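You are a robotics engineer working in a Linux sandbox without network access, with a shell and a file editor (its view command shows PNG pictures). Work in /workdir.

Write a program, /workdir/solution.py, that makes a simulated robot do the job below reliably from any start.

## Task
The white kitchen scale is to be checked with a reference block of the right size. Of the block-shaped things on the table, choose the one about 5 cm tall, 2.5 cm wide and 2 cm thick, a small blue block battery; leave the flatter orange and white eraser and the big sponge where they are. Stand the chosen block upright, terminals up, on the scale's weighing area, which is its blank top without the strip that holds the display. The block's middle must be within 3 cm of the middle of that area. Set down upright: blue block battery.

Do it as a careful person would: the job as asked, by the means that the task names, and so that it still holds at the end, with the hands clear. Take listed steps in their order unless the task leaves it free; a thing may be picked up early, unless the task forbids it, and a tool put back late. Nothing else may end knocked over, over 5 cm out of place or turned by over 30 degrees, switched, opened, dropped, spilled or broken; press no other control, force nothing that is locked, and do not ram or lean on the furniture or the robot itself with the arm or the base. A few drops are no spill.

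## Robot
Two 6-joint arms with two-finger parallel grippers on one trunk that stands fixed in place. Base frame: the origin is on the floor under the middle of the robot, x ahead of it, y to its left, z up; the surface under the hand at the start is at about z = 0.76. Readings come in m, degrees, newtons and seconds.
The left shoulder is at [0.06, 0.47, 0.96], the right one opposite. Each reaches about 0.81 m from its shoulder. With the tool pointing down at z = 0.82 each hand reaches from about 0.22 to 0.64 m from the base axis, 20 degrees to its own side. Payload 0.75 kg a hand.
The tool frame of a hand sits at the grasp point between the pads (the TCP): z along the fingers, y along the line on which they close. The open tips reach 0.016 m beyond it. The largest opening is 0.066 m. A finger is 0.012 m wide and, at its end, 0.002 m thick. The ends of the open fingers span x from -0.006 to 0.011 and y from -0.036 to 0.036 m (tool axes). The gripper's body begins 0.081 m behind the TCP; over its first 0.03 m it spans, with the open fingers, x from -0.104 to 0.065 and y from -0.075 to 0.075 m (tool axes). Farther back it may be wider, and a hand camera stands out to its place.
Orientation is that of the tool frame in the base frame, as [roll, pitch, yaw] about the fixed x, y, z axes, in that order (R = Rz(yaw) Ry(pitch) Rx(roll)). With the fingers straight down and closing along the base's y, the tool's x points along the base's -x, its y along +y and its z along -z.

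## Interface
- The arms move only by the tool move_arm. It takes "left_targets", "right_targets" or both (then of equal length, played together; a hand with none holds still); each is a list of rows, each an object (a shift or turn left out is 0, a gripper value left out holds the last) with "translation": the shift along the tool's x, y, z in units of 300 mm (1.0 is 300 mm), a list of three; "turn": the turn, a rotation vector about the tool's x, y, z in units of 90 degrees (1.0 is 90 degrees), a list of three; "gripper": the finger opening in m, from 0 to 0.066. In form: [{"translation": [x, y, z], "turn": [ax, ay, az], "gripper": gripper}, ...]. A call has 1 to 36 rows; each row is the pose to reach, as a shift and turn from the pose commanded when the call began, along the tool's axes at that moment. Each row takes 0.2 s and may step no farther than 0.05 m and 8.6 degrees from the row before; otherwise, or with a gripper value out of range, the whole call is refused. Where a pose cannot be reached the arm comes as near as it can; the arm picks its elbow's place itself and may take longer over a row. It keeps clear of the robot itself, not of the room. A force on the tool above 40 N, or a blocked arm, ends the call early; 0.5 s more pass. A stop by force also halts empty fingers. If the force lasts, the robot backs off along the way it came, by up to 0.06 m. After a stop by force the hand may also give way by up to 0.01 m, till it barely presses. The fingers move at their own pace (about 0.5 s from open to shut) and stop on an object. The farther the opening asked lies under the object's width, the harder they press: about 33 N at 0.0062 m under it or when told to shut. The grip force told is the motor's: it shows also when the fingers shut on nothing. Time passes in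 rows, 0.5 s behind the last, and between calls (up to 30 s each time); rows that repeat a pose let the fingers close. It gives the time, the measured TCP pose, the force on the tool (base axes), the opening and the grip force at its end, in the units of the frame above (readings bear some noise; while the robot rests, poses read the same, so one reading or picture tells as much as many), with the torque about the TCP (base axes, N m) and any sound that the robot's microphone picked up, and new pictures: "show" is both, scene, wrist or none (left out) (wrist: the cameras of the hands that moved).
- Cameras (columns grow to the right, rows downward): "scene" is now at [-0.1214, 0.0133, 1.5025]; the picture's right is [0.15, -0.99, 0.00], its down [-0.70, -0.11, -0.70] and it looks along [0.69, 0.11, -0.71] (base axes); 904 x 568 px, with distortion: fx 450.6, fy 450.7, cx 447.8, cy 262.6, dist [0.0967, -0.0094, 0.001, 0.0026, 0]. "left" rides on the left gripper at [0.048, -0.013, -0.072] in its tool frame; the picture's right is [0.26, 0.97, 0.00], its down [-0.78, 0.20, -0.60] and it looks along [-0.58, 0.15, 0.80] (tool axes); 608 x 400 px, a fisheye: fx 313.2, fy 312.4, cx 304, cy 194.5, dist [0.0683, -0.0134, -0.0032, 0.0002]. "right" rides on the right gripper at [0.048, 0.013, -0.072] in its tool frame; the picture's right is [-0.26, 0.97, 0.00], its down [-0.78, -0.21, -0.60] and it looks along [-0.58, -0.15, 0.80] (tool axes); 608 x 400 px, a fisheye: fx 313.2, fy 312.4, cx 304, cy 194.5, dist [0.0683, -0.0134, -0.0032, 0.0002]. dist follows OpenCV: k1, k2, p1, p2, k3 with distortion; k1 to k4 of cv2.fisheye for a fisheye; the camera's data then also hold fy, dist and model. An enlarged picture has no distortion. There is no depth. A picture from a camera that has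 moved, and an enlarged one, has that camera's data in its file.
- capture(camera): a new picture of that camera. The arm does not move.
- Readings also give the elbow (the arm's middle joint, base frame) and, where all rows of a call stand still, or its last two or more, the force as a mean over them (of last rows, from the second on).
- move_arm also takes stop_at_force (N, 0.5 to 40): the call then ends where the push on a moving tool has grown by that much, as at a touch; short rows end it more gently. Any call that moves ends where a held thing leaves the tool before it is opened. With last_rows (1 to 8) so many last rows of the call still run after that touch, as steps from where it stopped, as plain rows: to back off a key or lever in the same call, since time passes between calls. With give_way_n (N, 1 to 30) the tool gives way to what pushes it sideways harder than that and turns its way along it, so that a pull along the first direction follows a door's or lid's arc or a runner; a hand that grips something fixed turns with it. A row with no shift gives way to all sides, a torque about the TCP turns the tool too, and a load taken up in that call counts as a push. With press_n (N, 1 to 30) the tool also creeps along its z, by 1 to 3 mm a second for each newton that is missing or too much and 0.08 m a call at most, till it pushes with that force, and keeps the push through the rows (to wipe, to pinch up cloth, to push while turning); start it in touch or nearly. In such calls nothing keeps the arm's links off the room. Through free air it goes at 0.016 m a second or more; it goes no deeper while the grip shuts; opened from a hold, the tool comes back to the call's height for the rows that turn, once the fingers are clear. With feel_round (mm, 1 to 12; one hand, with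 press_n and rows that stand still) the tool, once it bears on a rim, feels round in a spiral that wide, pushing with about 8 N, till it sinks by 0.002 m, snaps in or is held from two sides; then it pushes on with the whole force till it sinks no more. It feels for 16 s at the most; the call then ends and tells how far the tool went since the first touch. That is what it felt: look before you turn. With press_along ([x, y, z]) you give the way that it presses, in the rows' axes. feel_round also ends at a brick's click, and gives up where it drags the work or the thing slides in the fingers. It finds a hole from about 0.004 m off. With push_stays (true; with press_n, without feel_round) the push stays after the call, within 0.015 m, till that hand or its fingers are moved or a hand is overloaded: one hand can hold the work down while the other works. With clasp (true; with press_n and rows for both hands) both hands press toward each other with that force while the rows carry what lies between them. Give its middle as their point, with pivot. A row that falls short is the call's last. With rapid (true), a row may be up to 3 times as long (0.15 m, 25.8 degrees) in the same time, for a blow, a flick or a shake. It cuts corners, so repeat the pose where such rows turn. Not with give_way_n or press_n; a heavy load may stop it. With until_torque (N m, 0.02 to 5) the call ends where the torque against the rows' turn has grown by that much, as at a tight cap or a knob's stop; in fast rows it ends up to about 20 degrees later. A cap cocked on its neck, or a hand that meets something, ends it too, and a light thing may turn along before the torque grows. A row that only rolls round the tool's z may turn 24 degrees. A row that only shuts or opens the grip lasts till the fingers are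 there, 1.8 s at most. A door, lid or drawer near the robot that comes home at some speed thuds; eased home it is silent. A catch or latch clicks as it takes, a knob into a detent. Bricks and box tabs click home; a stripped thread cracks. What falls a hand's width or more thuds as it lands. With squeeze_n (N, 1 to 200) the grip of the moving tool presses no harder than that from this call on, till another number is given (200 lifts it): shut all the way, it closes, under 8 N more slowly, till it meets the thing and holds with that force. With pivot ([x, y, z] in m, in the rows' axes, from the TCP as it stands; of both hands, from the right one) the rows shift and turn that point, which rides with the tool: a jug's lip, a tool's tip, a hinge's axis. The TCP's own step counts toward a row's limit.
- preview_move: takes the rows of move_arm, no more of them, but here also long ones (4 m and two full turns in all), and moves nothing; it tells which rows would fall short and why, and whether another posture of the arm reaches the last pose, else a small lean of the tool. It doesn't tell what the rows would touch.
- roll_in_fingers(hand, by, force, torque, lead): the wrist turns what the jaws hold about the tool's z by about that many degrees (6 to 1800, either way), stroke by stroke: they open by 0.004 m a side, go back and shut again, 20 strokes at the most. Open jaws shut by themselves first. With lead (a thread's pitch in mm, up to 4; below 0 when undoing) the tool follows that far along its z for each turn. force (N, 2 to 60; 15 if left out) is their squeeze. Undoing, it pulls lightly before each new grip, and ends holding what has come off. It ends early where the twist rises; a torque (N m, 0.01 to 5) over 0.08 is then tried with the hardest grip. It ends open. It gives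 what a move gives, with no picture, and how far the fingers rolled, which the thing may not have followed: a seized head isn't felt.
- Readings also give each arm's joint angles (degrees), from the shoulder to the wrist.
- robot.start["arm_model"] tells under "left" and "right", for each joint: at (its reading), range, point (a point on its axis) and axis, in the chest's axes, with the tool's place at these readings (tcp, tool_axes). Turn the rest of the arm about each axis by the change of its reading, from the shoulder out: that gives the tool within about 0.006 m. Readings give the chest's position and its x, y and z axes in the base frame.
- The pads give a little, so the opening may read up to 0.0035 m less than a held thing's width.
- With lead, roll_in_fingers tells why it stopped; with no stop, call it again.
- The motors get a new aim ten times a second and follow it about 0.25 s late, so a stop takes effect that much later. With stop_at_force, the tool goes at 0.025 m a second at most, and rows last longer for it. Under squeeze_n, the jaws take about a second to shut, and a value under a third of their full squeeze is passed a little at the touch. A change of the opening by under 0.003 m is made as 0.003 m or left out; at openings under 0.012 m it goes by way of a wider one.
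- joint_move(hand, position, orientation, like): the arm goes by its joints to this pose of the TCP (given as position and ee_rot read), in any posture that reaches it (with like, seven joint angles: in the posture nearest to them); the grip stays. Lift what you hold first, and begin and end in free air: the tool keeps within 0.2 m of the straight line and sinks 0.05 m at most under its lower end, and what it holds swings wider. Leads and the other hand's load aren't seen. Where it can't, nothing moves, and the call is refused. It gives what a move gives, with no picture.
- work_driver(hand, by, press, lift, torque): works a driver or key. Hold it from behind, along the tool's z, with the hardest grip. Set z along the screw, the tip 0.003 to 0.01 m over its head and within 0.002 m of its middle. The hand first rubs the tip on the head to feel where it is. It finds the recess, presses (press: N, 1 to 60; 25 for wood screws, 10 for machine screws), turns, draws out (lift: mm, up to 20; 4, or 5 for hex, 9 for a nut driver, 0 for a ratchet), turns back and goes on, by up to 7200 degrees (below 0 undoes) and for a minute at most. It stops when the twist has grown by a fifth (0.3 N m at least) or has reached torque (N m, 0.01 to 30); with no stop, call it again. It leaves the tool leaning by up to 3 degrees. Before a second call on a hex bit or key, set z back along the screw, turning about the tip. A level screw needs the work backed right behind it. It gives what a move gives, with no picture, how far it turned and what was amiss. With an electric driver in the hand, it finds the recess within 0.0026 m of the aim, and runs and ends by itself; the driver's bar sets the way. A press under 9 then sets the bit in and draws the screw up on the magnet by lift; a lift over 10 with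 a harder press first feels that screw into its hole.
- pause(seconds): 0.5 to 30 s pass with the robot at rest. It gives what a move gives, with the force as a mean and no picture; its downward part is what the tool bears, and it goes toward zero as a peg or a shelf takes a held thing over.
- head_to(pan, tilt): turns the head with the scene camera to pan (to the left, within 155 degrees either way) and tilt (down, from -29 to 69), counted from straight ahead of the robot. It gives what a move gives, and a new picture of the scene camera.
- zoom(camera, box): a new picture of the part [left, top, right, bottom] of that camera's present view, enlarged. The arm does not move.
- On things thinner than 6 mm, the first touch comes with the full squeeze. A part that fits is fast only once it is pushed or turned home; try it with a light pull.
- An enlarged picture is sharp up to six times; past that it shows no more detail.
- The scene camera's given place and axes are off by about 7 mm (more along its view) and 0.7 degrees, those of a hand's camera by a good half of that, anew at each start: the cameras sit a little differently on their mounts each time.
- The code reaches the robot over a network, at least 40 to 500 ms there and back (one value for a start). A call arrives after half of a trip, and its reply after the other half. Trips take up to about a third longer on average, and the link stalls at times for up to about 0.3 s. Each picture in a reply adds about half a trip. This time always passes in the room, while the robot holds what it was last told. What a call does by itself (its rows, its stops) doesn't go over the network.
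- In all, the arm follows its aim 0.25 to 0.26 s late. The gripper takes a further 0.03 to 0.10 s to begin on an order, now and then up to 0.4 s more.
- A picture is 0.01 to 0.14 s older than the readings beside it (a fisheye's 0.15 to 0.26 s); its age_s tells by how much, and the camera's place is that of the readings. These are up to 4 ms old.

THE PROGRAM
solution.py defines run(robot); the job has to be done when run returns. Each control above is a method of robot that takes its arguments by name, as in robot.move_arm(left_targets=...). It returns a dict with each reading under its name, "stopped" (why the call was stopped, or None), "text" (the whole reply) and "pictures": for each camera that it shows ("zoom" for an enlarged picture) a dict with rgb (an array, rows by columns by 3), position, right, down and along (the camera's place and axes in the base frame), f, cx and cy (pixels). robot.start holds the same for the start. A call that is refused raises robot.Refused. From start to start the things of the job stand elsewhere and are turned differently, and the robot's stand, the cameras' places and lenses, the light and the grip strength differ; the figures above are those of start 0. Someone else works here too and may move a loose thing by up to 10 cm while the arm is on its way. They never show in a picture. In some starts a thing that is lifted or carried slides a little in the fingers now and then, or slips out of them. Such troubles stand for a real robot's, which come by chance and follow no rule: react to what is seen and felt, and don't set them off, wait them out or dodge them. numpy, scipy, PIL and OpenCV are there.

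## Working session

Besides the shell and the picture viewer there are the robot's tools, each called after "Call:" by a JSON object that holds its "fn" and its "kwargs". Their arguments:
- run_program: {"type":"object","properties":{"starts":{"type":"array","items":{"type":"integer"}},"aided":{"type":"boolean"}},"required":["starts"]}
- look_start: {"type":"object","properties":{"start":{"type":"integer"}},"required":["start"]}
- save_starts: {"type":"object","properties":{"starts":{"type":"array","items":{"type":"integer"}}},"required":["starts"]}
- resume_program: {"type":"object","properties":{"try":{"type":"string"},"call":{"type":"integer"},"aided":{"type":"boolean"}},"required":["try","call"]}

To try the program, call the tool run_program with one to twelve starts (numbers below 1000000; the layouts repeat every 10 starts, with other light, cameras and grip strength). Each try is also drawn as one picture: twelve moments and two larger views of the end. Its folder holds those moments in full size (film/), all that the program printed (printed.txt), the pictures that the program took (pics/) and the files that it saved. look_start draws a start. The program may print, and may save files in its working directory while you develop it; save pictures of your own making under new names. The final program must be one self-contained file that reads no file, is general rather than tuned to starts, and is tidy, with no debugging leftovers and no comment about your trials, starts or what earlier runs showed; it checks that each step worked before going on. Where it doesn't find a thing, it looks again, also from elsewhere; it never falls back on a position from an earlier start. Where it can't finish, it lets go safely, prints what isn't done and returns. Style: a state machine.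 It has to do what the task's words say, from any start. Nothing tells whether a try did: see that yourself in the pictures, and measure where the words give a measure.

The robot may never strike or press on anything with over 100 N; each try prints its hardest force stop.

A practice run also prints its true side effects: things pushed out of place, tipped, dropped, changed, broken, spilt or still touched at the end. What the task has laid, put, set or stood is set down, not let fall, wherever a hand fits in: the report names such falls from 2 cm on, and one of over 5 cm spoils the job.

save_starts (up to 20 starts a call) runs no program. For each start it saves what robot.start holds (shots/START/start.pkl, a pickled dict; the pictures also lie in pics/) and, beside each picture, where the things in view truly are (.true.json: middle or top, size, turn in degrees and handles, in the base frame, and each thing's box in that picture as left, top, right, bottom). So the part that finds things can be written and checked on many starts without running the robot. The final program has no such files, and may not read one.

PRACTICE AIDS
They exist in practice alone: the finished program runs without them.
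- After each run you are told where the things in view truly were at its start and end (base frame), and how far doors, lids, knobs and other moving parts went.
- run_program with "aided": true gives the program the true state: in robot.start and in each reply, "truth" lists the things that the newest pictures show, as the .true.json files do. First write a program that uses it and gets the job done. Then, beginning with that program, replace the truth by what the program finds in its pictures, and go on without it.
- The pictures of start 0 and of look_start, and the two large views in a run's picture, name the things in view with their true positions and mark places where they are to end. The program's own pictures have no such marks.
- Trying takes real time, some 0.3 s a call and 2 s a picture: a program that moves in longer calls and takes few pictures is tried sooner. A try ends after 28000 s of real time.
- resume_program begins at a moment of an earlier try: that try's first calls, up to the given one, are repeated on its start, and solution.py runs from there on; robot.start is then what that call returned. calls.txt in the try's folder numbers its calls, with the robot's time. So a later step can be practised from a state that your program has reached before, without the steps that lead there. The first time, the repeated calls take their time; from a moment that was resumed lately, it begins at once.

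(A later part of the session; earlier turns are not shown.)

```bash
cd /workdir; ls runs; ls runs/009_start5; cat runs/009_start5/out.txt | head -300
```

```text
002_start2
003_start2
004_start0
004_start5
004_start7
005_start0
005_start5
005_start7
006_start0
006_start1
006_start3
006_start7
007_start11
007_start12
007_start13
007_start15
007_start16
007_start18
007_start4
007_start6
007_start8
007_start9
008_start10
009_start0
009_start5
calls.txt
film
film.png
fits.pkl
log.pkl
out.txt
pics
printed.txt
solution.py
     mismatch 96 alt 303 
[survey] t=4.5 cpu=2.5 left q=[-11, -5, 103, 0, 84, 0] gap=0.0659 bat=[432, 176, 783] x-113 z[-0.0, -0.01, 1.0] T[0.421, 0.17, 0.784] y-112.0 t0
   scale [426, -143, 776] x-1 z[0.0, 0.0, 1.0] [0.42, -0.15, 0.769]
[judge] t=4.5 cpu=0.0 left q=[-11, -5, 103, 0, 84, 0] gap=0.0659 bat=[432, 176, 783] x-113 z[-0.0, -0.01, 1.0] T[0.421, 0.17, 0.784] y-112.0 t0
     move n=14 z=986.8 e=[-4.  -2.2  1.3] dq=[-0.5 -0.1  0.1  0.2  0.1 -0.7]
     fit plate d=[-7.6 -0.3 -2.7] [ 2.2 -2.6 -2.1] seen 1.00 m 0.97 -> [419, -143, 773] x-3 z[-0.05, -0.04, 1.0] 
[plan] t=11.2 cpu=1.8 left q=[-60, 33, 65, 0, 62, -1] gap=0.0659 bat=[432, 176, 783] x-113 z[-0.0, -0.01, 1.0] T[0.421, 0.17, 0.784] y-112.0 t0
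   tilt 38 cam-low w 17 at [ 6.1  0.  10.9] err [ 1.2  0.   0.  -2.7 -0.7 -0.8] [ 5.3  4.2 -0.1]
     move n=28 z=849.1 e=[ 0.  -0.6  0.3] dq=[-0.  -0.  -0.2 -0.2 -0.1 -0.2]
     fit bat d=[ -0.7 -12.7  -3.9] [-0.1 -0.7 -0.7] seen 1.00 m 0.98 -> [432, 163, 779] x-114 z[-0.01, -0.0, 1.0] T[0.421, 0.17, 0.784] y-112.0 t0
     mismatch 247 alt 331 [247.2 333.3 331.1 254. ]
     move n=2 z=827.7 e=[0.3 0.4 0.3] dq=[ 0.  -0.1  0.2  0.1 -0.1  0.3]
     fit bat d=[-0.6  0.6  0.4] [ 0.   0.1 -0.1] seen 1.00 m 1.00 -> [431, 163, 779] x-114 z[-0.01, -0.01, 1.0] T[0.421, 0.17, 0.784] y-112.0 t0
[approach] t=21.3 cpu=0.9 left q=[-58, 62, 52, 34, 90, -129] gap=0.0659 bat=[432, 176, 783] x-113 z[-0.0, -0.01, 1.0] T[0.421, 0.17, 0.784] y-112.0 t0
     move n=4 z=789.9 e=[ 0.5 -0.7 -0.1] dq=[-0.  -0.1  0.   0.  -0.3 -0.2]
     fit bat d=[-1.2  0.9 -0.6] [0.  0.  0.9] seen 1.00 m 0.91 -> [430, 164, 779] x-113 z[-0.01, -0.01, 1.0] T[0.421, 0.17, 0.784] y-112.0 t0
     fit bat d=[ 4.5 -1.7  0.7] [ 0.1 -0.  -0.6] seen 1.00 m 0.74 -> [434, 163, 779] x-115 z[-0.02, -0.01, 1.0] T[0.425, 0.169, 0.784] y-111.0 t0
[grip] t=26.9 cpu=1.2 left q=[-55, 63, 58, 36, 82, -131] gap=0.0166 bat=[432, 176, 783] x-113 z[-0.0, -0.01, 1.0] T[0.425, 0.169, 0.784] y-111.0 t0
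     move n=10 z=808.3 e=[2.6 0.3 0.5] dq=[ 0.4 -0.  -0.2 -0.  -0.   0.4]
     fit bat d=[0.  0.1 0. ] [-0.7  0.2 -0.3] seen 1.00 m 0.73 -> [303, 146, 799] x-121 z[0.01, 0.01, 1.0] T[0.295, 0.154, 0.805] y-117.0 t1
[carry] t=34.9 cpu=6.1 left q=[-70, 50, 78, 32, 79, -141] gap=0.0166 bat=[432, 176, 783] x-113 z[-0.0, -0.01, 1.0] T[0.295, 0.154, 0.804] y-117.0 t1
   goal [300, 146, 783] x-120 z[0.0, 0.0, 1.0]
     move n=1 z=804.0 e=[0.9 0.  0.2] dq=[ 0.2 -0.  -0.   0.  -0.1 -0.2]
     move n=1 z=800.5 e=[ 1.2 -0.5 -0.5] dq=[ 0.1  0.1 -0.1  0.1 -0.2 -0.1] slow
     move n=1 z=797.9 e=[ 1.4 -0.2 -0.1] dq=[ 0.2  0.1 -0.1  0.1 -0.1 -0.2] slow
     move n=1 z=794.5 e=[-0.   0.7 -0.5] dq=[ 0.1  0.1 -0.1 -0.1  0.2  0. ] slow
     move n=1 z=792.8 e=[ 0.7 -0.5  0.9] dq=[ 0.1 -0.2  0.1 -0.  -0.2  0.1] slow
     move n=1 z=789.1 e=[ 0.6 -0.5  0.2] dq=[ 0.1  0.1 -0.2  0.   0.   0.3] slow
     move n=1 z=787.7 e=[ 0.7 -0.8  1.8] dq=[-0.  -0.2 -0.   0.2 -0.1 -0.2] slow
     move n=1 z=787.7 e=[ 0.8 -0.8  4.8] dq=[-0.  -0.6 -0.   0.1  0.2  0. ] slow
     fit bat d=[ 0.3  0.2 -0.9] [-1.   0.5 -0.4] seen 1.00 m 0.67 -> [301, 145, 778] x-121 z[0.0, 0.02, 1.0] T[0.293, 0.152, 0.784] y-118.0 t0
[set_down] t=46.6 cpu=0.6 left q=[-70, 53, 78, 32, 77, -143] gap=0.0525 bat=[300, 146, 783] x-120 z[0.0, 0.0, 1.0] T[0.293, 0.152, 0.784] y-118.0 t0
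     move n=6 z=840.0 e=[ 0.1 -1.   1.3] dq=[ 0.1 -0.4  0.2 -0.2 -0.4  0.1]
[withdraw] t=48.7 cpu=0.0 left q=[-73, 50, 71, 30, 87, -140] gap=0.0525 bat=[300, 146, 783] x-120 z[0.0, 0.0, 1.0] T[0.293, 0.152, 0.784] y-118.0 t0
     move n=31 z=1028.2 e=[-0.4 -0.9 -1.8] dq=[-0.4  0.   0.3  0.2 -0.3 -0.4]
     mismatch 60 alt 268 
[survey] t=57.7 cpu=2.5 left q=[-11, -6, 103, 0, 84, 1] gap=0.0655 bat=[304, 158, 783] x-118 z[-0.0, -0.01, 1.0] T[0.293, 0.152, 0.784] y-118.0 t0
   scale [426, -143, 776] x-1 z[0.0, 0.0, 1.0] [0.42, -0.15, 0.769]
[judge] t=57.7 cpu=0.0 left q=[-11, -6, 103, 0, 84, 1] gap=0.0655 bat=[304, 158, 783] x-118 z[-0.0, -0.01, 1.0] T[0.293, 0.152, 0.784] y-118.0 t0
     move n=9 z=984.6 e=[ 1.5 -0.7 -0.9] dq=[-0.4  0.2  0.1  0.3 -0.3 -0.4]
     fit plate d=[ 9.1 -3.9 -4.2] [-4.7 -4.2  6.6] seen 1.00 m 0.78 -> [435, -147, 771] x6 z[-0.08, 0.08, 0.99] 
[plan] t=63.4 cpu=1.8 right q=[41, -8, 116, 0, 52, 0] gap=0.0659 bat=[304, 158, 783] x-118 z[-0.0, -0.01, 1.0] T[0.293, 0.152, 0.784] y-118.0 t0
   tilt 23 cam-low w 17 at [1.9 0.  7.6] err [-0.7 -0.5 -0.3  4.5  0.6  4.8] [-1.7 -2.7  0.4]
     move n=18 z=855.2 e=[-4.6 -1.4  0.4] dq=[ 0.4 -0.6  0.9 -0.   0.   0.1]
     fit bat d=[-16.5   9.6   2.7] [ 0.1 -0.8 -3.6] seen 1.00 m 0.96 -> [287, 168, 785] x-121 z[-0.01, -0.01, 1.0] T[0.293, 0.152, 0.784] y-118.0 t0
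     mismatch 87 alt 202 [ 87.  205.5 202.1 118.1]
     move n=3 z=835.7 e=[ 0.   0.3 -1.4] dq=[-0.1  0.3 -0.3  0.1  0.1 -0.2]
     fit bat d=[ 1.1 -0.3 -0.4] [-0.1 -0.2 -0.5] seen 1.00 m 0.96 -> [288, 168, 785] x-122 z[-0.02, -0.0, 1.0] T[0.293, 0.152, 0.784] y-118.0 t0
[approach] t=71.8 cpu=1.1 right q=[73, 70, 29, -11, 58, 11] gap=0.0659 bat=[304, 158, 783] x-118 z[-0.0, -0.01, 1.0] T[0.293, 0.152, 0.784] y-118.0 t0
     move n=4 z=834.9 e=[-11.5 -15.   42.4] dq=[  0.5 -12.1  15.8  -0.1  -3.6   0.4]
[grip] t=73.5 cpu=0.0 right q=[73, 71, 29, -12, 59, 11] gap=0.0529 bat=[304, 158, 783] x-118 z[-0.0, -0.01, 1.0] T[0.293, 0.152, 0.784] y-118.0 t0
>> Setback in grip: the way is out of the arm's reach
[recover] t=73.5 cpu=0.0 right q=[73, 71, 29, -12, 59, 11] gap=0.0529 bat=[304, 158, 783] x-118 z[-0.0, -0.01, 1.0] T[0.293, 0.152, 0.784] y-118.0 t0
     move n=6 z=896.5 e=[-1.1  0.4  3. ] dq=[ 0.1 -0.2 -0.3  0.   0.4 -0.2]
[withdraw] t=75.5 cpu=0.0 right q=[74, 61, 36, -12, 61, 12] gap=0.0529 bat=[304, 158, 783] x-118 z[-0.0, -0.01, 1.0] T[0.293, 0.152, 0.784] y-118.0 t0
     move n=19 z=1027.3 e=[-1.6  1.7 -2.7] dq=[ 0.4 -0.2  0.7  0.  -0.6  0.4]
     mismatch 54 alt 262 
[survey] t=82.5 cpu=2.7 right q=[11, -6, 103, 0, 83, -1] gap=0.0659 bat=[304, 158, 783] x-118 z[-0.0, -0.01, 1.0] T[0.293, 0.152, 0.784] y-118.0 t0
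   scale [426, -143, 776] x-1 z[0.0, 0.0, 1.0] [0.42, -0.15, 0.769]
[judge] t=82.5 cpu=0.0 right q=[11, -6, 103, 0, 83, -1] gap=0.0659 bat=[304, 158, 783] x-118 z[-0.0, -0.01, 1.0] T[0.293, 0.152, 0.784] y-118.0 t0
[plan] t=82.5 cpu=0.5 left q=[-11, -6, 103, 0, 84, 1] gap=0.0655 bat=[304, 158, 783] x-118 z[-0.0, -0.01, 1.0] T[0.293, 0.152, 0.784] y-118.0 t0
   tilt 45 cam-low w 26 at [0. 0. 3.] err [ 1.2  0.   0.  -2.7 -0.7 -0.8] [ 5.3  4.2 -0.1]
     move n=25 z=836.0 e=[-0.6 -1.8  0.8] dq=[ 0.1 -0.1 -0.1  0.5  0.4 -0.5]
     fit bat d=[-8.1  0.7 -2.5] [ 0.3 -0.4 -2.3] seen 1.00 m 1.00 -> [296, 159, 780] x-120 z[-0.01, -0.01, 1.0] T[0.293, 0.152, 0.784] y-118.0 t0
     mismatch 141 alt 386 [141.1 385.6 392.2 331.3]
     move n=2 z=825.2 e=[0.4 1.6 8.2] dq=[-0.1 -1.9  0.1 -3.9  0.4  3. ]
     fit bat d=[-1.  -0.2  1.1] [ 0.1 -0.1 -0.8] seen 1.00 m 0.99 -> [295, 159, 781] x-121 z[-0.01, -0.01, 1.0] T[0.293, 0.152, 0.784] y-118.0 t0
     move n=1 z=825.2 e=[1.3 0.8 7.1] dq=[-0.3 -1.4 -0.4 -4.5  0.   2.7]
     fit bat d=[-0.1 -0.2 -0.1] [ 0.1 -0.1 -0.3] seen 1.00 m 0.98 -> [294, 159, 781] x-121 z[-0.01, -0.01, 1.0] T[0.293, 0.152, 0.784] y-118.0 t0
     move n=1 z=825.0 e=[1.9 0.3 7. ] dq=[-0.  -1.4 -0.5 -4.3  0.5  2.8]
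     fit bat d=[-0.2  0.2  0. ] [-0.  -0.  -0.3] seen 1.00 m 0.98 -> [294, 159, 781] x-122 z[-0.01, -0.01, 1.0] T[0.293, 0.152, 0.784] y-118.0 t0
[approach] t=96.7 cpu=1.9 left q=[-72, 23, 133, -64, -30, 33] gap=0.0655 bat=[304, 158, 783] x-118 z[-0.0, -0.01, 1.0] T[0.293, 0.152, 0.784] y-118.0 t0
>> Setback in approach: the hand does not come into line with the battery
[recover] t=96.7 cpu=0.0 left q=[-72, 23, 133, -64, -30, 33] gap=0.0655 bat=[304, 158, 783] x-118 z[-0.0, -0.01, 1.0] T[0.293, 0.152, 0.784] y-118.0 t0
     move n=6 z=883.1 e=[ 0.2 -3.3 11.2] dq=[-0.7 -1.6 -1.5 -5.9 -1.3  4.1]
[withdraw] t=99.3 cpu=0.0 left q=[-80, 7, 136, -94, -33, 57] gap=0.0655 bat=[304, 158, 783] x-118 z[-0.0, -0.01, 1.0] T[0.293, 0.152, 0.784] y-118.0 t0
     move n=26 z=926.4 e=[ -51.1 -289.7 -103.6] dq=[ -49.1   13.    22.8 -100.9  -87.    70.8]
     mismatch 57 alt 265 
[survey] t=105.4 cpu=2.9 left q=[-11, -5, 104, 0, 83, 1] gap=0.0655 bat=[304, 158, 783] x-118 z[-0.0, -0.01, 1.0] T[0.293, 0.152, 0.784] y-118.0 t0
   scale [426, -143, 776] x-1 z[0.0, 0.0, 1.0] [0.42, -0.15, 0.769]
[judge] t=105.4 cpu=0.0 left q=[-11, -5, 104, 0, 83, 1] gap=0.0655 bat=[304, 158, 783] x-118 z[-0.0, -0.01, 1.0] T[0.293, 0.152, 0.784] y-118.0 t0
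[plan] t=105.4 cpu=0.4 left q=[-11, -5, 104, 0, 83, 1] gap=0.0655 bat=[304, 158, 783] x-118 z[-0.0, -0.01, 1.0] T[0.293, 0.152, 0.784] y-118.0 t0
   tilt 45 mount-low w 26 at [0. 0. 3.] err [ 1.2  0.   0.  -2.7 -0.7 -0.8] [ 5.3  4.2 -0.1]
     move n=30 z=841.5 e=[-0.9 -2.3  6.3] dq=[ 1.2 -2.   0.  -0.1  2.9  5. ]
     fit bat d=[3.6 2.1 6. ] [ 0.1 -0.2  0.2] seen 1.00 m 0.95 -> [307, 161, 789] x-118 z[-0.0, -0.01, 1.0] T[0.293, 0.152, 0.784] y-118.0 t0
     mismatch 56 alt 273 [ 55.8 280.1 273.4 167.8]
     move n=3 z=840.0 e=[-5.5 -7.9 14.4] dq=[ 0.2 -3.5 -0.4 -3.3  3.6  8.5]
     fit bat d=[ 0.1 -0.7  0.7] [-0.  -0.1 -0. ] seen 1.00 m 0.82 -> [307, 160, 789] x-118 z[-0.01, -0.01, 1.0] T[0.293, 0.152, 0.784] y-118.0 t0
     move n=2 z=834.5 e=[-9.1 -1.4  8.2] dq=[ 0.4 -3.5  0.5 -3.7  4.6 10.5]
     fit bat d=[-0.2 -0.1  0.2] [-0.1 -0.1  0.1] seen 1.00 m 0.87 -> [307, 160, 790] x-117 z[-0.01, -0.01, 1.0] T[0.293, 0.152, 0.784] y-118.0 t0
     move n=2 z=839.0 e=[-7.6 -9.1 12.6] dq=[ 0.4 -3.5 -0.3 -2.3  4.7  8.7]
     fit bat d=[ 1.  -0.4  1. ] [-0.2 -0.1 -0. ] seen 1.00 m 0.82 -> [308, 159, 791] x-117 z[-0.01, -0.0, 1.0] T[0.293, 0.152, 0.784] y-118.0 t0
[approach] t=120.9 cpu=2.0 left q=[-71, 20, 131, -70, -26, -136] gap=0.0655 bat=[304, 158, 783] x-118 z[-0.0, -0.01, 1.0] T[0.293, 0.152, 0.784] y-118.0 t0
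>> Setback in approach: the hand does not come into line with the battery
[recover] t=120.9 cpu=0.0 left q=[-71, 20, 131, -70, -26, -136] gap=0.0655 bat=[304, 158, 783] x-118 z[-0.0, -0.01, 1.0] T[0.293, 0.152, 0.784] y-118.0 t0
     move n=6 z=902.8 e=[-5.3 -3.9 16.1] dq=[ 1.  -4.2 -0.7 -8.5  3.  16. ]
[withdraw] t=123.6 cpu=0.0 left q=[-76, 2, 134, -104, -25, -97] gap=0.0655 bat=[304, 158, 783] x-118 z[-0.0, -0.01, 1.0] T[0.293, 0.152, 0.784] y-118.0 t0
     move n=24 z=944.1 e=[ -71.  -295.9  -85.9] dq=[ -50.7    9.7   21.2 -173.8  -90.3   18.9]
     mismatch 56 alt 265 
[survey] t=131.2 cpu=3.0 left q=[-11, -5, 104, 0, 83, 1] gap=0.0655 bat=[304, 159, 783] x-118 z[-0.0, -0.01, 1.0] T[0.293, 0.152, 0.784] y-118.0 t0
   scale [426, -143, 776] x-1 z[0.0, 0.0, 1.0] [0.42, -0.15, 0.769]
[judge] t=131.2 cpu=0.0 left q=[-11, -5, 104, 0, 83, 1] gap=0.0655 bat=[304, 159, 783] x-118 z[-0.0, -0.01, 1.0] T[0.293, 0.152, 0.784] y-118.0 t0
[plan] t=131.2 cpu=0.5 left q=[-11, -5, 104, 0, 83, 1] gap=0.0655 bat=[304, 159, 783] x-118 z[-0.0, -0.01, 1.0] T[0.293, 0.152, 0.784] y-118.0 t0
   tilt 45 mount-low w 17 at [ 7.1  0.  10.1] err [ 1.2  0.   0.  -2.7 -0.7 -0.8] [ 5.3  4.2 -0.1]
     move n=15 z=830.7 e=[  6.    6.3 -11.2] dq=[ 0.3  2.1  0.1  1.9  0.3 -1.9]
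     fit bat d=[-1.7 -2.5  2.7] [-0.3 -0.  -0.7] seen 1.00 m 0.98 -> [302, 156, 785] x-119 z[-0.0, -0.0, 1.0] T[0.293, 0.152, 0.784] y-118.0 t0
     mismatch 7 alt 148 [  6.7 148.3 150.3  61.1]
     move n=1 z=820.7 e=[ 6.7 10.  -8.6] dq=[ 0.3  1.5  1.1  2.4  0.2 -1.7]
     fit bat d=[-0.2  0.1  0.5] [-0.3 -0.2 -0.1] seen 1.00 m 0.92 -> [302, 156, 786] x-119 z[-0.0, 0.0, 1.0] T[0.293, 0.152, 0.784] y-118.0 t0
     move n=2 z=828.0 e=[ 6.1  0.6 -1.9] dq=[ 0.2  0.9 -0.5  1.6  0.3 -1.1]
     fit bat d=[-0.3 -0.7  0.4] [-0.1  0.1  0.3] seen 1.00 m 0.94 -> [301, 155, 786] x-118 z[-0.0, 0.01, 1.0] T[0.293, 0.152, 0.784] y-118.0 t0
     move n=1 z=827.7 e=[ 2.3  0.7 -2.7] dq=[ 0.   0.6 -0.2  0.7  0.  -0.1]
     fit bat d=[ 0.1  0.5 -0.2] [-0.1 -0.1 -0.2] seen 1.00 m 0.96 -> [302, 156, 786] x-119 z[-0.01, 0.01, 1.0] T[0.293, 0.152, 0.784] y-118.0 t0
[approach] t=146.8 cpu=2.3 left q=[-74, 55, 68, 34, 92, 37] gap=0.0655 bat=[304, 159, 783] x-118 z[-0.0, -0.01, 1.0] T[0.293, 0.152, 0.784] y-118.0 t0
     move n=4 z=797.4 e=[2.4 2.3 1.3] dq=[ 0.2  0.1  0.   0.6  0.5 -1.2]
     fit bat d=[-0.5  0.6 -0.6] [-0.2 -0.3  0.2] seen 1.00 m 0.80 -> [301, 157, 785] x-118 z[-0.01, 0.01, 1.0] T[0.293, 0.152, 0.784] y-118.0 t0
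     move n=1 z=795.6 e=[0.5 1.5 0. ] dq=[ 0.1  0.1  0.   0.2  0.3 -0.6]
     fit bat d=[ 0.  -0.1  0.2] [-0.1 -0.1 -0.1] seen 1.00 m 0.59 -> [301, 157, 786] x-118 z[-0.01, 0.01, 1.0] T[0.293, 0.152, 0.784] y-118.0 t0
     fit bat d=[-2.9  1.   0.4] [-0.2 -0.1 -0.1] seen 1.00 m 0.78 -> [298, 158, 786] x-118 z[-0.01, 0.02, 1.0] T[0.29, 0.153, 0.784] y-118.0 t1
[grip] t=154.0 cpu=1.6 left q=[-71, 55, 76, 35, 84, 34] gap=0.0166 bat=[304, 159, 783] x-118 z[-0.0, -0.01, 1.0] T[0.29, 0.153, 0.784] y-118.0 t1
     move n=24 z=806.7 e=[  6.3   8.8 -19.4] dq=[ 0.6  1.9 -0.9  0.4  1.1 -0.2]
     fit bat d=[-0.1 -0.5  1.4] [-0.3 -0.2 -0.1] seen 1.00 m 0.82 -> [450, -134, 799] x141 z[0.01, -0.03, 1.0] T[0.438, -0.138, 0.795] y142.0 t2
     move n=23 z=806.2 e=[ 2.  -0.2 -0.5] dq=[ 0.1  0.3 -0.1  0.4 -0.  -0.7]
     fit bat d=[ 0.2  1.8 -1. ] [ 6.  -3.8  0.1] seen 1.00 m 0.87 -> [302, 160, 797] x-120 z[-0.08, -0.1, 0.99] T[0.294, 0.153, 0.795] y-119.0 t0
     move n=6 z=807.9 e=[-0.1  1.1 -0.7] dq=[-0.1  0.2 -0.   0.3  0.3 -0.3]
     fit bat d=[-0.1 -0.1  0.7] [ 0.3 -0.1  0. ] seen 1.00 m 0.81 -> [300, 159, 799] x-90 z[-0.01, -0.01, 1.0] T[0.293, 0.152, 0.796] y-89.0 t7
[carry] t=175.8 cpu=9.3 left q=[-63, 56, 67, 20, 92, 24] gap=0.0166 bat=[304, 159, 783] x-118 z[-0.0, -0.01, 1.0] T[0.293, 0.152, 0.796] y-89.0 t7
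   goal [300, 158, 783] x-90 z[0.0, 0.0, 1.0]
     move n=1 z=803.0 e=[ 0.6 -0.1 -0.9] dq=[-0.   0.   0.1  0.2 -0.3 -0.2]
     move n=1 z=799.9 e=[ 0.7 -1.  -0.1] dq=[-0.  -0.1  0.1  0.2 -0.4 -0.1] slow
     move n=1 z=797.4 e=[0.4 0.  0.4] dq=[-0.  -0.1  0.1  0.2 -0.1 -0. ] slow
     move n=1 z=797.2 e=[ 0.5 -0.2  3.2] dq=[-0.  -0.4  0.   0.2  0.2  0.1] slow
     move n=1 z=797.2 e=[ 1.  -0.1  6.2] dq=[-0.  -0.8  0.1  0.3  0.5  0.2] slow
     fit bat d=[-0.1 -0.2  0.1] [-0.2 -0.3  0.1] seen 1.00 m 0.81 -> [302, 157, 788] x-90 z[-0.02, 0.01, 1.0] T[0.294, 0.151, 0.786] y-90.0 t8
[set_down] t=185.0 cpu=0.6 left q=[-63, 57, 68, 20, 90, 24] gap=0.0525 bat=[300, 158, 783] x-90 z[0.0, 0.0, 1.0] T[0.295, 0.149, 0.784] y-90.0 t0
     move n=6 z=848.3 e=[ 0.5  1.9 -0.7] dq=[ 0.1  0.1  0.3  0.2  0.1 -0.4]
[withdraw] t=187.0 cpu=0.0 left q=[-65, 57, 56, 20, 102, 25] gap=0.0525 bat=[300, 158, 783] x-90 z[0.0, 0.0, 1.0] T[0.295, 0.149, 0.784] y-90.0 t0
     move n=15 z=1027.8 e=[ 1.3  1.4 -2.2] dq=[ 0.1  0.5 -0.1  0.2 -0.   0.2]
     mismatch 48 alt 257 
[survey] t=193.1 cpu=2.9 left q=[-11, -6, 103, 0, 84, 1] gap=0.0659 bat=[305, 156, 783] x-90 z[-0.0, -0.0, 1.0] T[0.295, 0.149, 0.784] y-90.0 t0
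   scale [434, -229, 776] x-5 z[0.0, 0.0, 1.0] [0.429, -0.237, 0.769]
[judge] t=193.1 cpu=0.0 left q=[-11, -6, 103, 0, 84, 1] gap=0.0659 bat=[305, 156, 783] x-90 z[-0.0, -0.0, 1.0] T[0.295, 0.149, 0.784] y-90.0 t0
[plan] t=193.1 cpu=0.3 right q=[11, -6, 103, 0, 83, -1] gap=0.0659 bat=[305, 156, 783] x-90 z[-0.0, -0.0, 1.0] T[0.295, 0.149, 0.784] y-90.0 t0
   tilt 30 mount-low w 17 at [0. 0. 3.] err [-0.7 -0.5 -0.3  4.5  0.6  4.8] [-1.7 -2.7  0.4]
     move n=31 z=846.8 e=[0.  2.2 0.6] dq=[ 0.1  0.3 -0.7  0.1  0.  -0.1]
     fit bat d=[-24.3  -0.2  -3.4] [ 0.  -0.2  0.4] seen 1.00 m 0.76 -> [281, 156, 779] x-90 z[-0.01, -0.0, 1.0] T[0.295, 0.149, 0.784] y-90.0 t0
     mismatch 50 alt 228 [ 50.  269.  228.  144.6]
     move n=3 z=823.8 e=[ 0.  -0.5 -0. ] dq=[ 0.  -0.1  0.4  0.1 -0.4 -0.2]
     fit bat d=[-0.2 -0.5 -0.6] [ 0.3 -0.1  0.3] seen 1.00 m 0.98 -> [281, 155, 779] x-90 z[-0.01, -0.01, 1.0] T[0.295, 0.149, 0.784] y-90.0 t0
[approach] t=205.8 cpu=1.1 right q=[67, 62, 50, 13, 41, 141] gap=0.0659 bat=[305, 156, 783] x-90 z[-0.0, -0.0, 1.0] T[0.295, 0.149, 0.784] y-90.0 t0
     move n=4 z=781.4 e=[-0.5 -0.8 -0.3] dq=[ 0.1 -0.1  0.3 -0.5 -0.   0.5]
     fit bat d=[-0.4 -0.1  0.4] [-0.   0.2  0.3] seen 1.00 m 0.97 -> [280, 155, 779] x-89 z[-0.01, -0.01, 1.0] T[0.295, 0.149, 0.784] y-90.0 t0
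     fit bat d=[-3.3 -0.3  0.7] [-0.  -0.9  0.2] seen 1.00 m 0.95 -> [277, 155, 780] x-90 z[-0.03, -0.01, 1.0] T[0.291, 0.149, 0.784] y-90.0 t1
[grip] t=211.2 cpu=1.1 right q=[68, 72, 39, 11, 42, 143] gap=0.0166 bat=[305, 156, 783] x-90 z[-0.0, -0.0, 1.0] T[0.291, 0.149, 0.784] y-90.0 t1
     move n=25 z=817.9 e=[ 2.2  0.1 -0.1] dq=[-0.   0.2 -0.4 -0.1 -0.1 -0.1]
     fit bat d=[ 0.2 -0.3  0.2] [-0.9  0.3 -0.1] seen 1.00 m 0.94 -> [454, -231, 817] x-80 z[-0.02, 0.02, 1.0] T[0.46, -0.235, 0.824] y-80.0 t1
[carry] t=218.0 cpu=2.1 right q=[20, 43, 87, 34, 51, 70] gap=0.0166 bat=[305, 156, 783] x-90 z[-0.0, -0.0, 1.0] T[0.46, -0.235, 0.824] y-80.0 t1
   goal [451, -231, 801] x-80 z[0.0, 0.0, 1.0]
     move n=1 z=815.4 e=[1.1 0.3 1.5] dq=[ 0.1 -0.1 -0.3 -0.2  0.1  0.1]
     move n=1 z=814.0 e=[ 1.6 -1.   1.7] dq=[-0.1 -0.1 -0.2 -0.1  0.2  0. ] slow
     move n=1 z=810.6 e=[0.9 0.7 1.3] dq=[ 0.1 -0.  -0.3  0.1  0.1 -0.4] slow
     move n=1 z=806.8 e=[-0.1  0.7  0.4] dq=[ 0.1  0.1 -0.3 -0.2  0.3  0.2] slow
     move n=1 z=803.9 e=[-0.1  1.2  0.5] dq=[ 0.1  0.1 -0.3 -0.1  0.4  0. ] slow
     move n=1 z=800.7 e=[0.9 1.5 0.3] dq=[ 0.1  0.1 -0.4  0.1  0.1 -0.1] slow
     move n=1 z=798.7 e=[0.8 1.6 1.3] dq=[ 0.2  0.  -0.3  0.1  0.2  0.1] slow
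     move n=1 z=796.4 e=[ 1.3 -0.6  2. ] dq=[-0.2 -0.  -0.2  0.1  0.3 -0.4] slow
     move n=1 z=796.3 e=[2.5 0.8 4.9] dq=[-0.  -0.4 -0.2  0.2  0.2 -0.1] slow
     fit bat d=[ 0.2 -0.  -0.3] [-1.1  0.1  0.1] seen 1.00 m 0.93 -> [454, -230, 795] x-80 z[-0.02, 0.01, 1.0] T[0.46, -0.234, 0.803] y-80.0 t2
[set_down] t=230.8 cpu=0.7 right q=[20, 46, 88, 37, 49, 65] gap=0.0525 bat=[451, -231, 801] x-80 z[0.0, 0.0, 1.0] T[0.461, -0.233, 0.802] y-80.0 t0
     move n=6 z=854.6 e=[ 0.5 -1.7  2.9] dq=[-0.1 -0.6  0.3 -0.3 -0.1  0.2]
[withdraw] t=232.8 cpu=0.0 right q=[16, 38, 88, 33, 56, 69] gap=0.0525 bat=[451, -231, 801] x-80 z[0.0, 0.0, 1.0] T[0.461, -0.233, 0.802] y-80.0 t0
     move n=17 z=1030.7 e=[-1.3 -3.2  0.7] dq=[-0.7 -0.2  0.1  0.1  0.3 -0.5]
     mismatch 73 alt 331 
[survey] t=239.1 cpu=3.0 right q=[11, -6, 103, 0, 83, -1] gap=0.0659 bat=[464, -227, 801] x-81 z[-0.01, -0.01, 1.0] T[0.461, -0.233, 0.802] y-80.0 t0
   scale [434, -229, 776] x-5 z[0.0, 0.0, 1.0] [0.429, -0.237, 0.769]
>> Done: the battery stands on the scale, 13 mm from the middle of the weighing area.
[judge] t=239.1 cpu=0.0 right q=[11, -6, 103, 0, 83, -1] gap=0.0659 bat=[464, -227, 801] x-81 z[-0.01, -0.01, 1.0] T[0.461, -0.233, 0.802] y-80.0 t0
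left lag [[-0.06, -5.16, -0.79, 0.05, -0.27, -0.48], [-0.05, -0.43, 0.25, 0.56, 0.32, -0.05]]
right lag [[0.06, -5.07, -1.01, -0.14, 0.02, -0.16], [0.15, -0.5, -0.19, 0.33, 0.31, 0.06]]
```

```bash
cd /workdir; wc dev/src/*; cat dev/src/a_base.py dev/src/b_vision.py
```

```text
   90   392  3160 dev/src/a_base.py
  145  1069  8506 dev/src/b_vision.py
  170  1103  9155 dev/src/c_find.py
  222  1289 11255 dev/src/d_arm.py
  185  1225 10411 dev/src/e_plan.py
  335  1555 14751 dev/src/f_job.py
   72   388  3738 dev/src/z_dev.py
 1219  7021 60976 total
"""Stands the blue block battery upright, terminals up, on the middle of the kitchen scale's weighing area."""
from dataclasses import dataclass, replace
from itertools import product

import cv2
import numpy as np
from numpy.linalg import norm
from scipy.optimize import least_squares
from scipy.spatial.transform import Rotation

UP = np.array([0.0, 0.0, 1.0])
TABLE_Z = 0.76
BATTERY_SIZE = np.array([0.0261, 0.017, 0.0453])  # the body; its z points to the terminals
SCALE_SIZE = np.array([0.22, 0.17, 0.018])  # its x points away from the display
SCALE_PLATE = 0.005  # thickness of the white top plate
PAN_OFFSET = 0.018  # from the middle of the scale to the middle of the weighing area


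# ---------------------------------------------------------------- geometry

def turn_about(axis, angle):
    """Rotation matrices about the x, y or z axis (0, 1, 2), for one angle or an array of them."""
    angle = np.asarray(angle, float)
    i, j = (axis + 1) % 3, (axis + 2) % 3
    matrix = np.zeros(angle.shape + (3, 3))
    matrix[..., axis, axis] = 1
    matrix[..., i, i] = matrix[..., j, j] = np.cos(angle)
    matrix[..., j, i] = np.sin(angle)
    matrix[..., i, j] = -np.sin(angle)
    return matrix


def unit(vectors):
    return vectors / np.maximum(norm(vectors, axis=-1, keepdims=True), 1e-12)


def ramp(values, zero, one):
    return np.clip((values - zero) / (one - zero), 0, 1)


def as_matrix(rotation_vector):
    return Rotation.from_rotvec(rotation_vector).as_matrix()


def as_vector(matrix):
    return Rotation.from_matrix(matrix).as_rotvec()


@dataclass(frozen=True)
class Pose:
    """A position and an orientation, or arrays of them."""
    at: np.ndarray
    axes: np.ndarray

    def __matmul__(self, other):
        return Pose(self.at + (self.axes @ other.at[..., None])[..., 0], self.axes @ other.axes)

    def __getitem__(self, index):
        return Pose(self.at[index], self.axes[index])

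    @staticmethod
    def stack(poses):
        return Pose(np.array([pose.at for pose in poses]), np.array([pose.axes for pose in poses]))

    def inverse(self):
        back = np.swapaxes(self.axes, -1, -2)
        return Pose(-(back @ self.at[..., None])[..., 0], back)

    def place(self, points):
        """Points given in this frame, in the outer one."""
        return self.at[..., None, :] + points @ np.swapaxes(self.axes, -1, -2)

    def shifted(self, shift):
        return Pose(self.at + shift, self.axes)

    def backed(self, distance):
        """Moved back along its own z."""
        return self.shifted(-distance * self.axes[..., 2])

    def moved(self, step):
        """Moved by a step of six numbers: a shift and a rotation vector, both in the outer axes."""
        return Pose(self.at + step[..., :3], as_matrix(step[..., 3:]) @ self.axes)

    def step_to(self, other):
        return np.r_[other.at - self.at, as_vector(other.axes @ self.axes.T)]


def spread(shift, turn, axes=np.eye(3)):
    """How far a pose may be off, along (m) and about (degrees) the given axes, as a matrix on steps."""
    return np.kron(np.eye(2), axes) * np.r_[np.broadcast_to(shift, 3), np.radians(np.broadcast_to(turn, 3))]


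# ---------------------------------------------------------------- vision

class View:
    """A picture with its camera, and maps of how battery-blue and how white each pixel is."""

    def __init__(self, picture, correction=None):
        self.picture = picture
        self.camera = Pose(np.array(picture["position"], float),
                           np.array([picture["right"], picture["down"], picture["along"]], float).T)
        if correction is not None:
            self.camera = correction @ self.camera
        self.colour = smooth = cv2.GaussianBlur(picture["rgb"].astype(np.float32), (0, 0), 0.9)
        red, green, blue = np.log(smooth + 16).transpose(2, 0, 1)
        self.light = green
        self.cool = blue - red
        table = (self.cool > 0.4) & (self.cool < 1.2) & (smooth[..., 1] > 70)

        def beyond_table(values, usual):
            return values - (np.median(values[table]) if table.mean() > 0.02 else usual)

        matt = beyond_table(blue - green - 0.1 * (green - red), 0.28)
        glossy = beyond_table(blue - green - 0.5 * (green - red), 0.12)
        self.tone = np.where(self.cool > 0.25, np.maximum(matt, glossy), np.minimum(matt, -0.1))
        self.blue = ramp(self.tone, -0.03, 0.17) * ramp(smooth[..., 2], 25, 50)
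        self.white = ramp(np.abs(self.cool), 0.5, 0.2) * ramp(smooth[..., 1], 50, 100)
        self.dark = ramp(smooth.max(axis=2), 70, 45)

    def project(self, points):
        picture = self.picture
        x, y, z = np.moveaxis((points - self.camera.at) @ self.camera.axes, -1, 0)
        x, y = x / np.maximum(z, 1e-4), y / np.maximum(z, 1e-4)
        k = picture.get("dist")
        if picture.get("model") == "fisheye":
            radius = np.maximum(np.hypot(x, y), 1e-9)
            angle = np.arctan(radius)
            gain = angle * np.polyval([*k[::-1], 1], angle ** 2) / radius
            x, y = x * gain, y * gain
        elif k is not None:
            square = np.minimum(x * x + y * y, 3.0)
            gain = np.polyval([k[4], k[1], k[0], 1], square)
            x, y = (x * gain + 2 * k[2] * x * y + k[3] * (square + 2 * x * x),
                    y * gain + 2 * k[3] * x * y + k[2] * (square + 2 * y * y))
        return np.stack([picture["cx"] + picture["f"] * x, picture["cy"] + picture.get("fy", picture["f"]) * y], -1)

    def sample(self, image, points):
        """The map's values where the points are seen; NaN outside the picture."""
        pixels = self.project(points).astype(np.float32)
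        values = cv2.remap(image, pixels.reshape(-1, pixels.shape[-2], 2), None, cv2.INTER_LINEAR,
                           borderMode=cv2.BORDER_CONSTANT, borderValue=np.nan)
        return values.reshape(pixels.shape[:-1] + image.shape[2:])


@dataclass(frozen=True)
class Fit:
    pose: Pose
    seen: float  # share of the outline that lies in the picture
    matched: float  # share of that on which the picture has an edge
    information: np.ndarray


class Block:
    """A box with rounded edges whose outline is fitted to a map on which it stands out."""

    def __init__(self, size, rounding, corner, spacing):
        points, tangents, faces = [], [], []
        for axis, sign_a, sign_b in product(range(3), (-1, 1), (-1, 1)):
            along, a, b = np.roll(np.eye(3), -axis, axis=0) * [[1], [sign_a], [sign_b]]
            reach = size[axis] / 2 - corner
            for t in np.linspace(-reach, reach, int(max(0, 2 * reach / spacing + 1))):
                points.append(t * along + (a + b) * (size / 2 - rounding[axis]))
                tangents.append(along)
                faces.append((a, b))
        self.points, self.tangents, self.faces = np.array(points), np.array(tangents), np.array(faces)
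        self.rounding = self.tangents @ np.array(rounding)[:, None]

    def outline(self, pose, view):
        """Points on the edges, their outward directions in the picture, and weights that are zero off the outline."""
        rays = unit(self.points - pose.inverse().place(view.camera.at[None]))
        facing = (self.faces * rays[..., None, :]).sum(-1) < 0
        across = np.cross(self.tangents, rays)
        weights = norm(across, axis=-1) * (facing[..., 0] != facing[..., 1])
        outward = unit(across) * np.sign((across * self.faces.sum(1)).sum(-1, keepdims=True))
        return pose.place(self.points + self.rounding * outward), outward @ np.swapaxes(pose.axes, -1, -2), weights

    def contrast(self, poses, view, image, width):
        """For each pose, how much more the map shows just inside the outline than just outside it."""
        points, outward, weights = self.outline(poses, view)
        step = sum(view.sample(image, points - part * outward) - view.sample(image, points + part * outward)
                   for part in (width / 3, width))
        return (np.nan_to_num(step) * weights).sum(-1) / weights.sum(-1) / 2

    def edges(self, pose, view, image, reach):
        """Looks across the outline, as far as reach, for the place where the map falls."""
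        points, outward, weights = self.outline(pose, view)
        on = weights > 0
        points, outward, weights = points[on], outward[on], weights[on]
        pixel = norm(pose.at - view.camera.at) / view.picture["f"]
        pace = max(0.7 * pixel, reach / 14)
        half = int(np.ceil(reach / pace)) + 3
        offsets = pace * np.arange(-half, half + 1)
        probes = points[:, None] + offsets[:, None] * outward[:, None]
        profile, colour = view.sample(image, probes), view.sample(view.colour, probes)
        seen = ~np.isnan(profile[:, half - 3:half + 4]).any(axis=1)
        fall = sum(share * (profile[:, 3 - k:2 * half - 2 - k] - profile[:, 3 + k:2 * half - 2 + k])
                   for k, share in ((1, 0.4), (2, 0.35), (3, 0.25)))
        fall, offsets = np.maximum(np.nan_to_num(fall), 0), offsets[3:-3]
        best = np.argmax(fall * (1 - 0.4 * (offsets / offsets[-1]) ** 2), axis=1)
        change = np.nan_to_num(norm(colour[:, 4:-2] - colour[:, 2:-4], axis=-1))
        peak = change ** 4 * (np.abs(np.arange(len(offsets)) - best[:, None]) <= 3) + 1e-12
        strength = ramp(fall[np.arange(len(best)), best], 0.12, 0.35) * seen
        return points, outward, peak @ offsets / peak.sum(1), strength, weights, seen

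    def refine(self, pose, prior, freedom, view, image, reach):
        """Draws the outline onto the edges, with the pose held near the prior one by the given spread."""
        noise = 0.0002 + 0.6 * norm(pose.at - view.camera.at) / view.picture["f"]
        stiffness = np.linalg.inv(freedom @ freedom.T)
        for share in (1, 1, 0.6, 0.4, 0.3, 0.3):
            points, outward, offsets, strength, weights, seen = self.edges(pose, view, image, max(reach * share, 4 * noise))
            slope = np.c_[outward, np.cross(points - pose.at, outward)]
            step = np.zeros(6)
            for tolerance in np.maximum(reach * share * np.array([0.6, 0.3, 0.15]), 1.5 * noise):
                agreement = 1 / (1 + ((offsets - slope @ step) / tolerance) ** 2) ** 2
                weighted = slope.T * (strength * weights * agreement) / (2 * noise) ** 2
                information = weighted @ slope
                step = np.linalg.solve(information + stiffness, weighted @ offsets + stiffness @ pose.step_to(prior))
            pose = pose.moved(step)
        close = np.abs(offsets - slope @ step) < 2.5 * noise
        return Fit(pose, weights @ seen / weights.sum(), weights @ (strength * close) / max(weights @ seen, 1e-9), information)

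    def search(self, prior, freedom, view, image, width):
        """The best fit near the prior pose: tries poses all over the spread, narrows down, then refines."""
        draws = np.random.default_rng(0).normal(size=(900, 6))
        kept = np.zeros((1, 6))
        for scatter, probe in ((1.1, 2 * width), (0.35, width), (0.15, width / 2)):
            tried = np.r_[kept, kept[np.arange(len(draws)) % len(kept)] + scatter * draws]
            score = self.contrast(prior.moved(tried @ freedom.T), view, image, probe) - 0.004 * (tried ** 2).sum(1)
            kept = tried[np.argsort(-score)[:12]]
        fits = [self.refine(prior.moved(freedom @ start), prior, freedom, view, image, 1.5 * width) for start in kept[:3]]
        return max(fits, key=lambda fit: fit.matched * fit.seen)


BATTERY = Block(BATTERY_SIZE, rounding=(0.001, 0.001, 0.0026), corner=0.0025, spacing=0.0025)
PLATE = Block(np.r_[SCALE_SIZE[:2], SCALE_PLATE], rounding=(0.001, 0.001, 0.0), corner=0.022, spacing=0.008)
```

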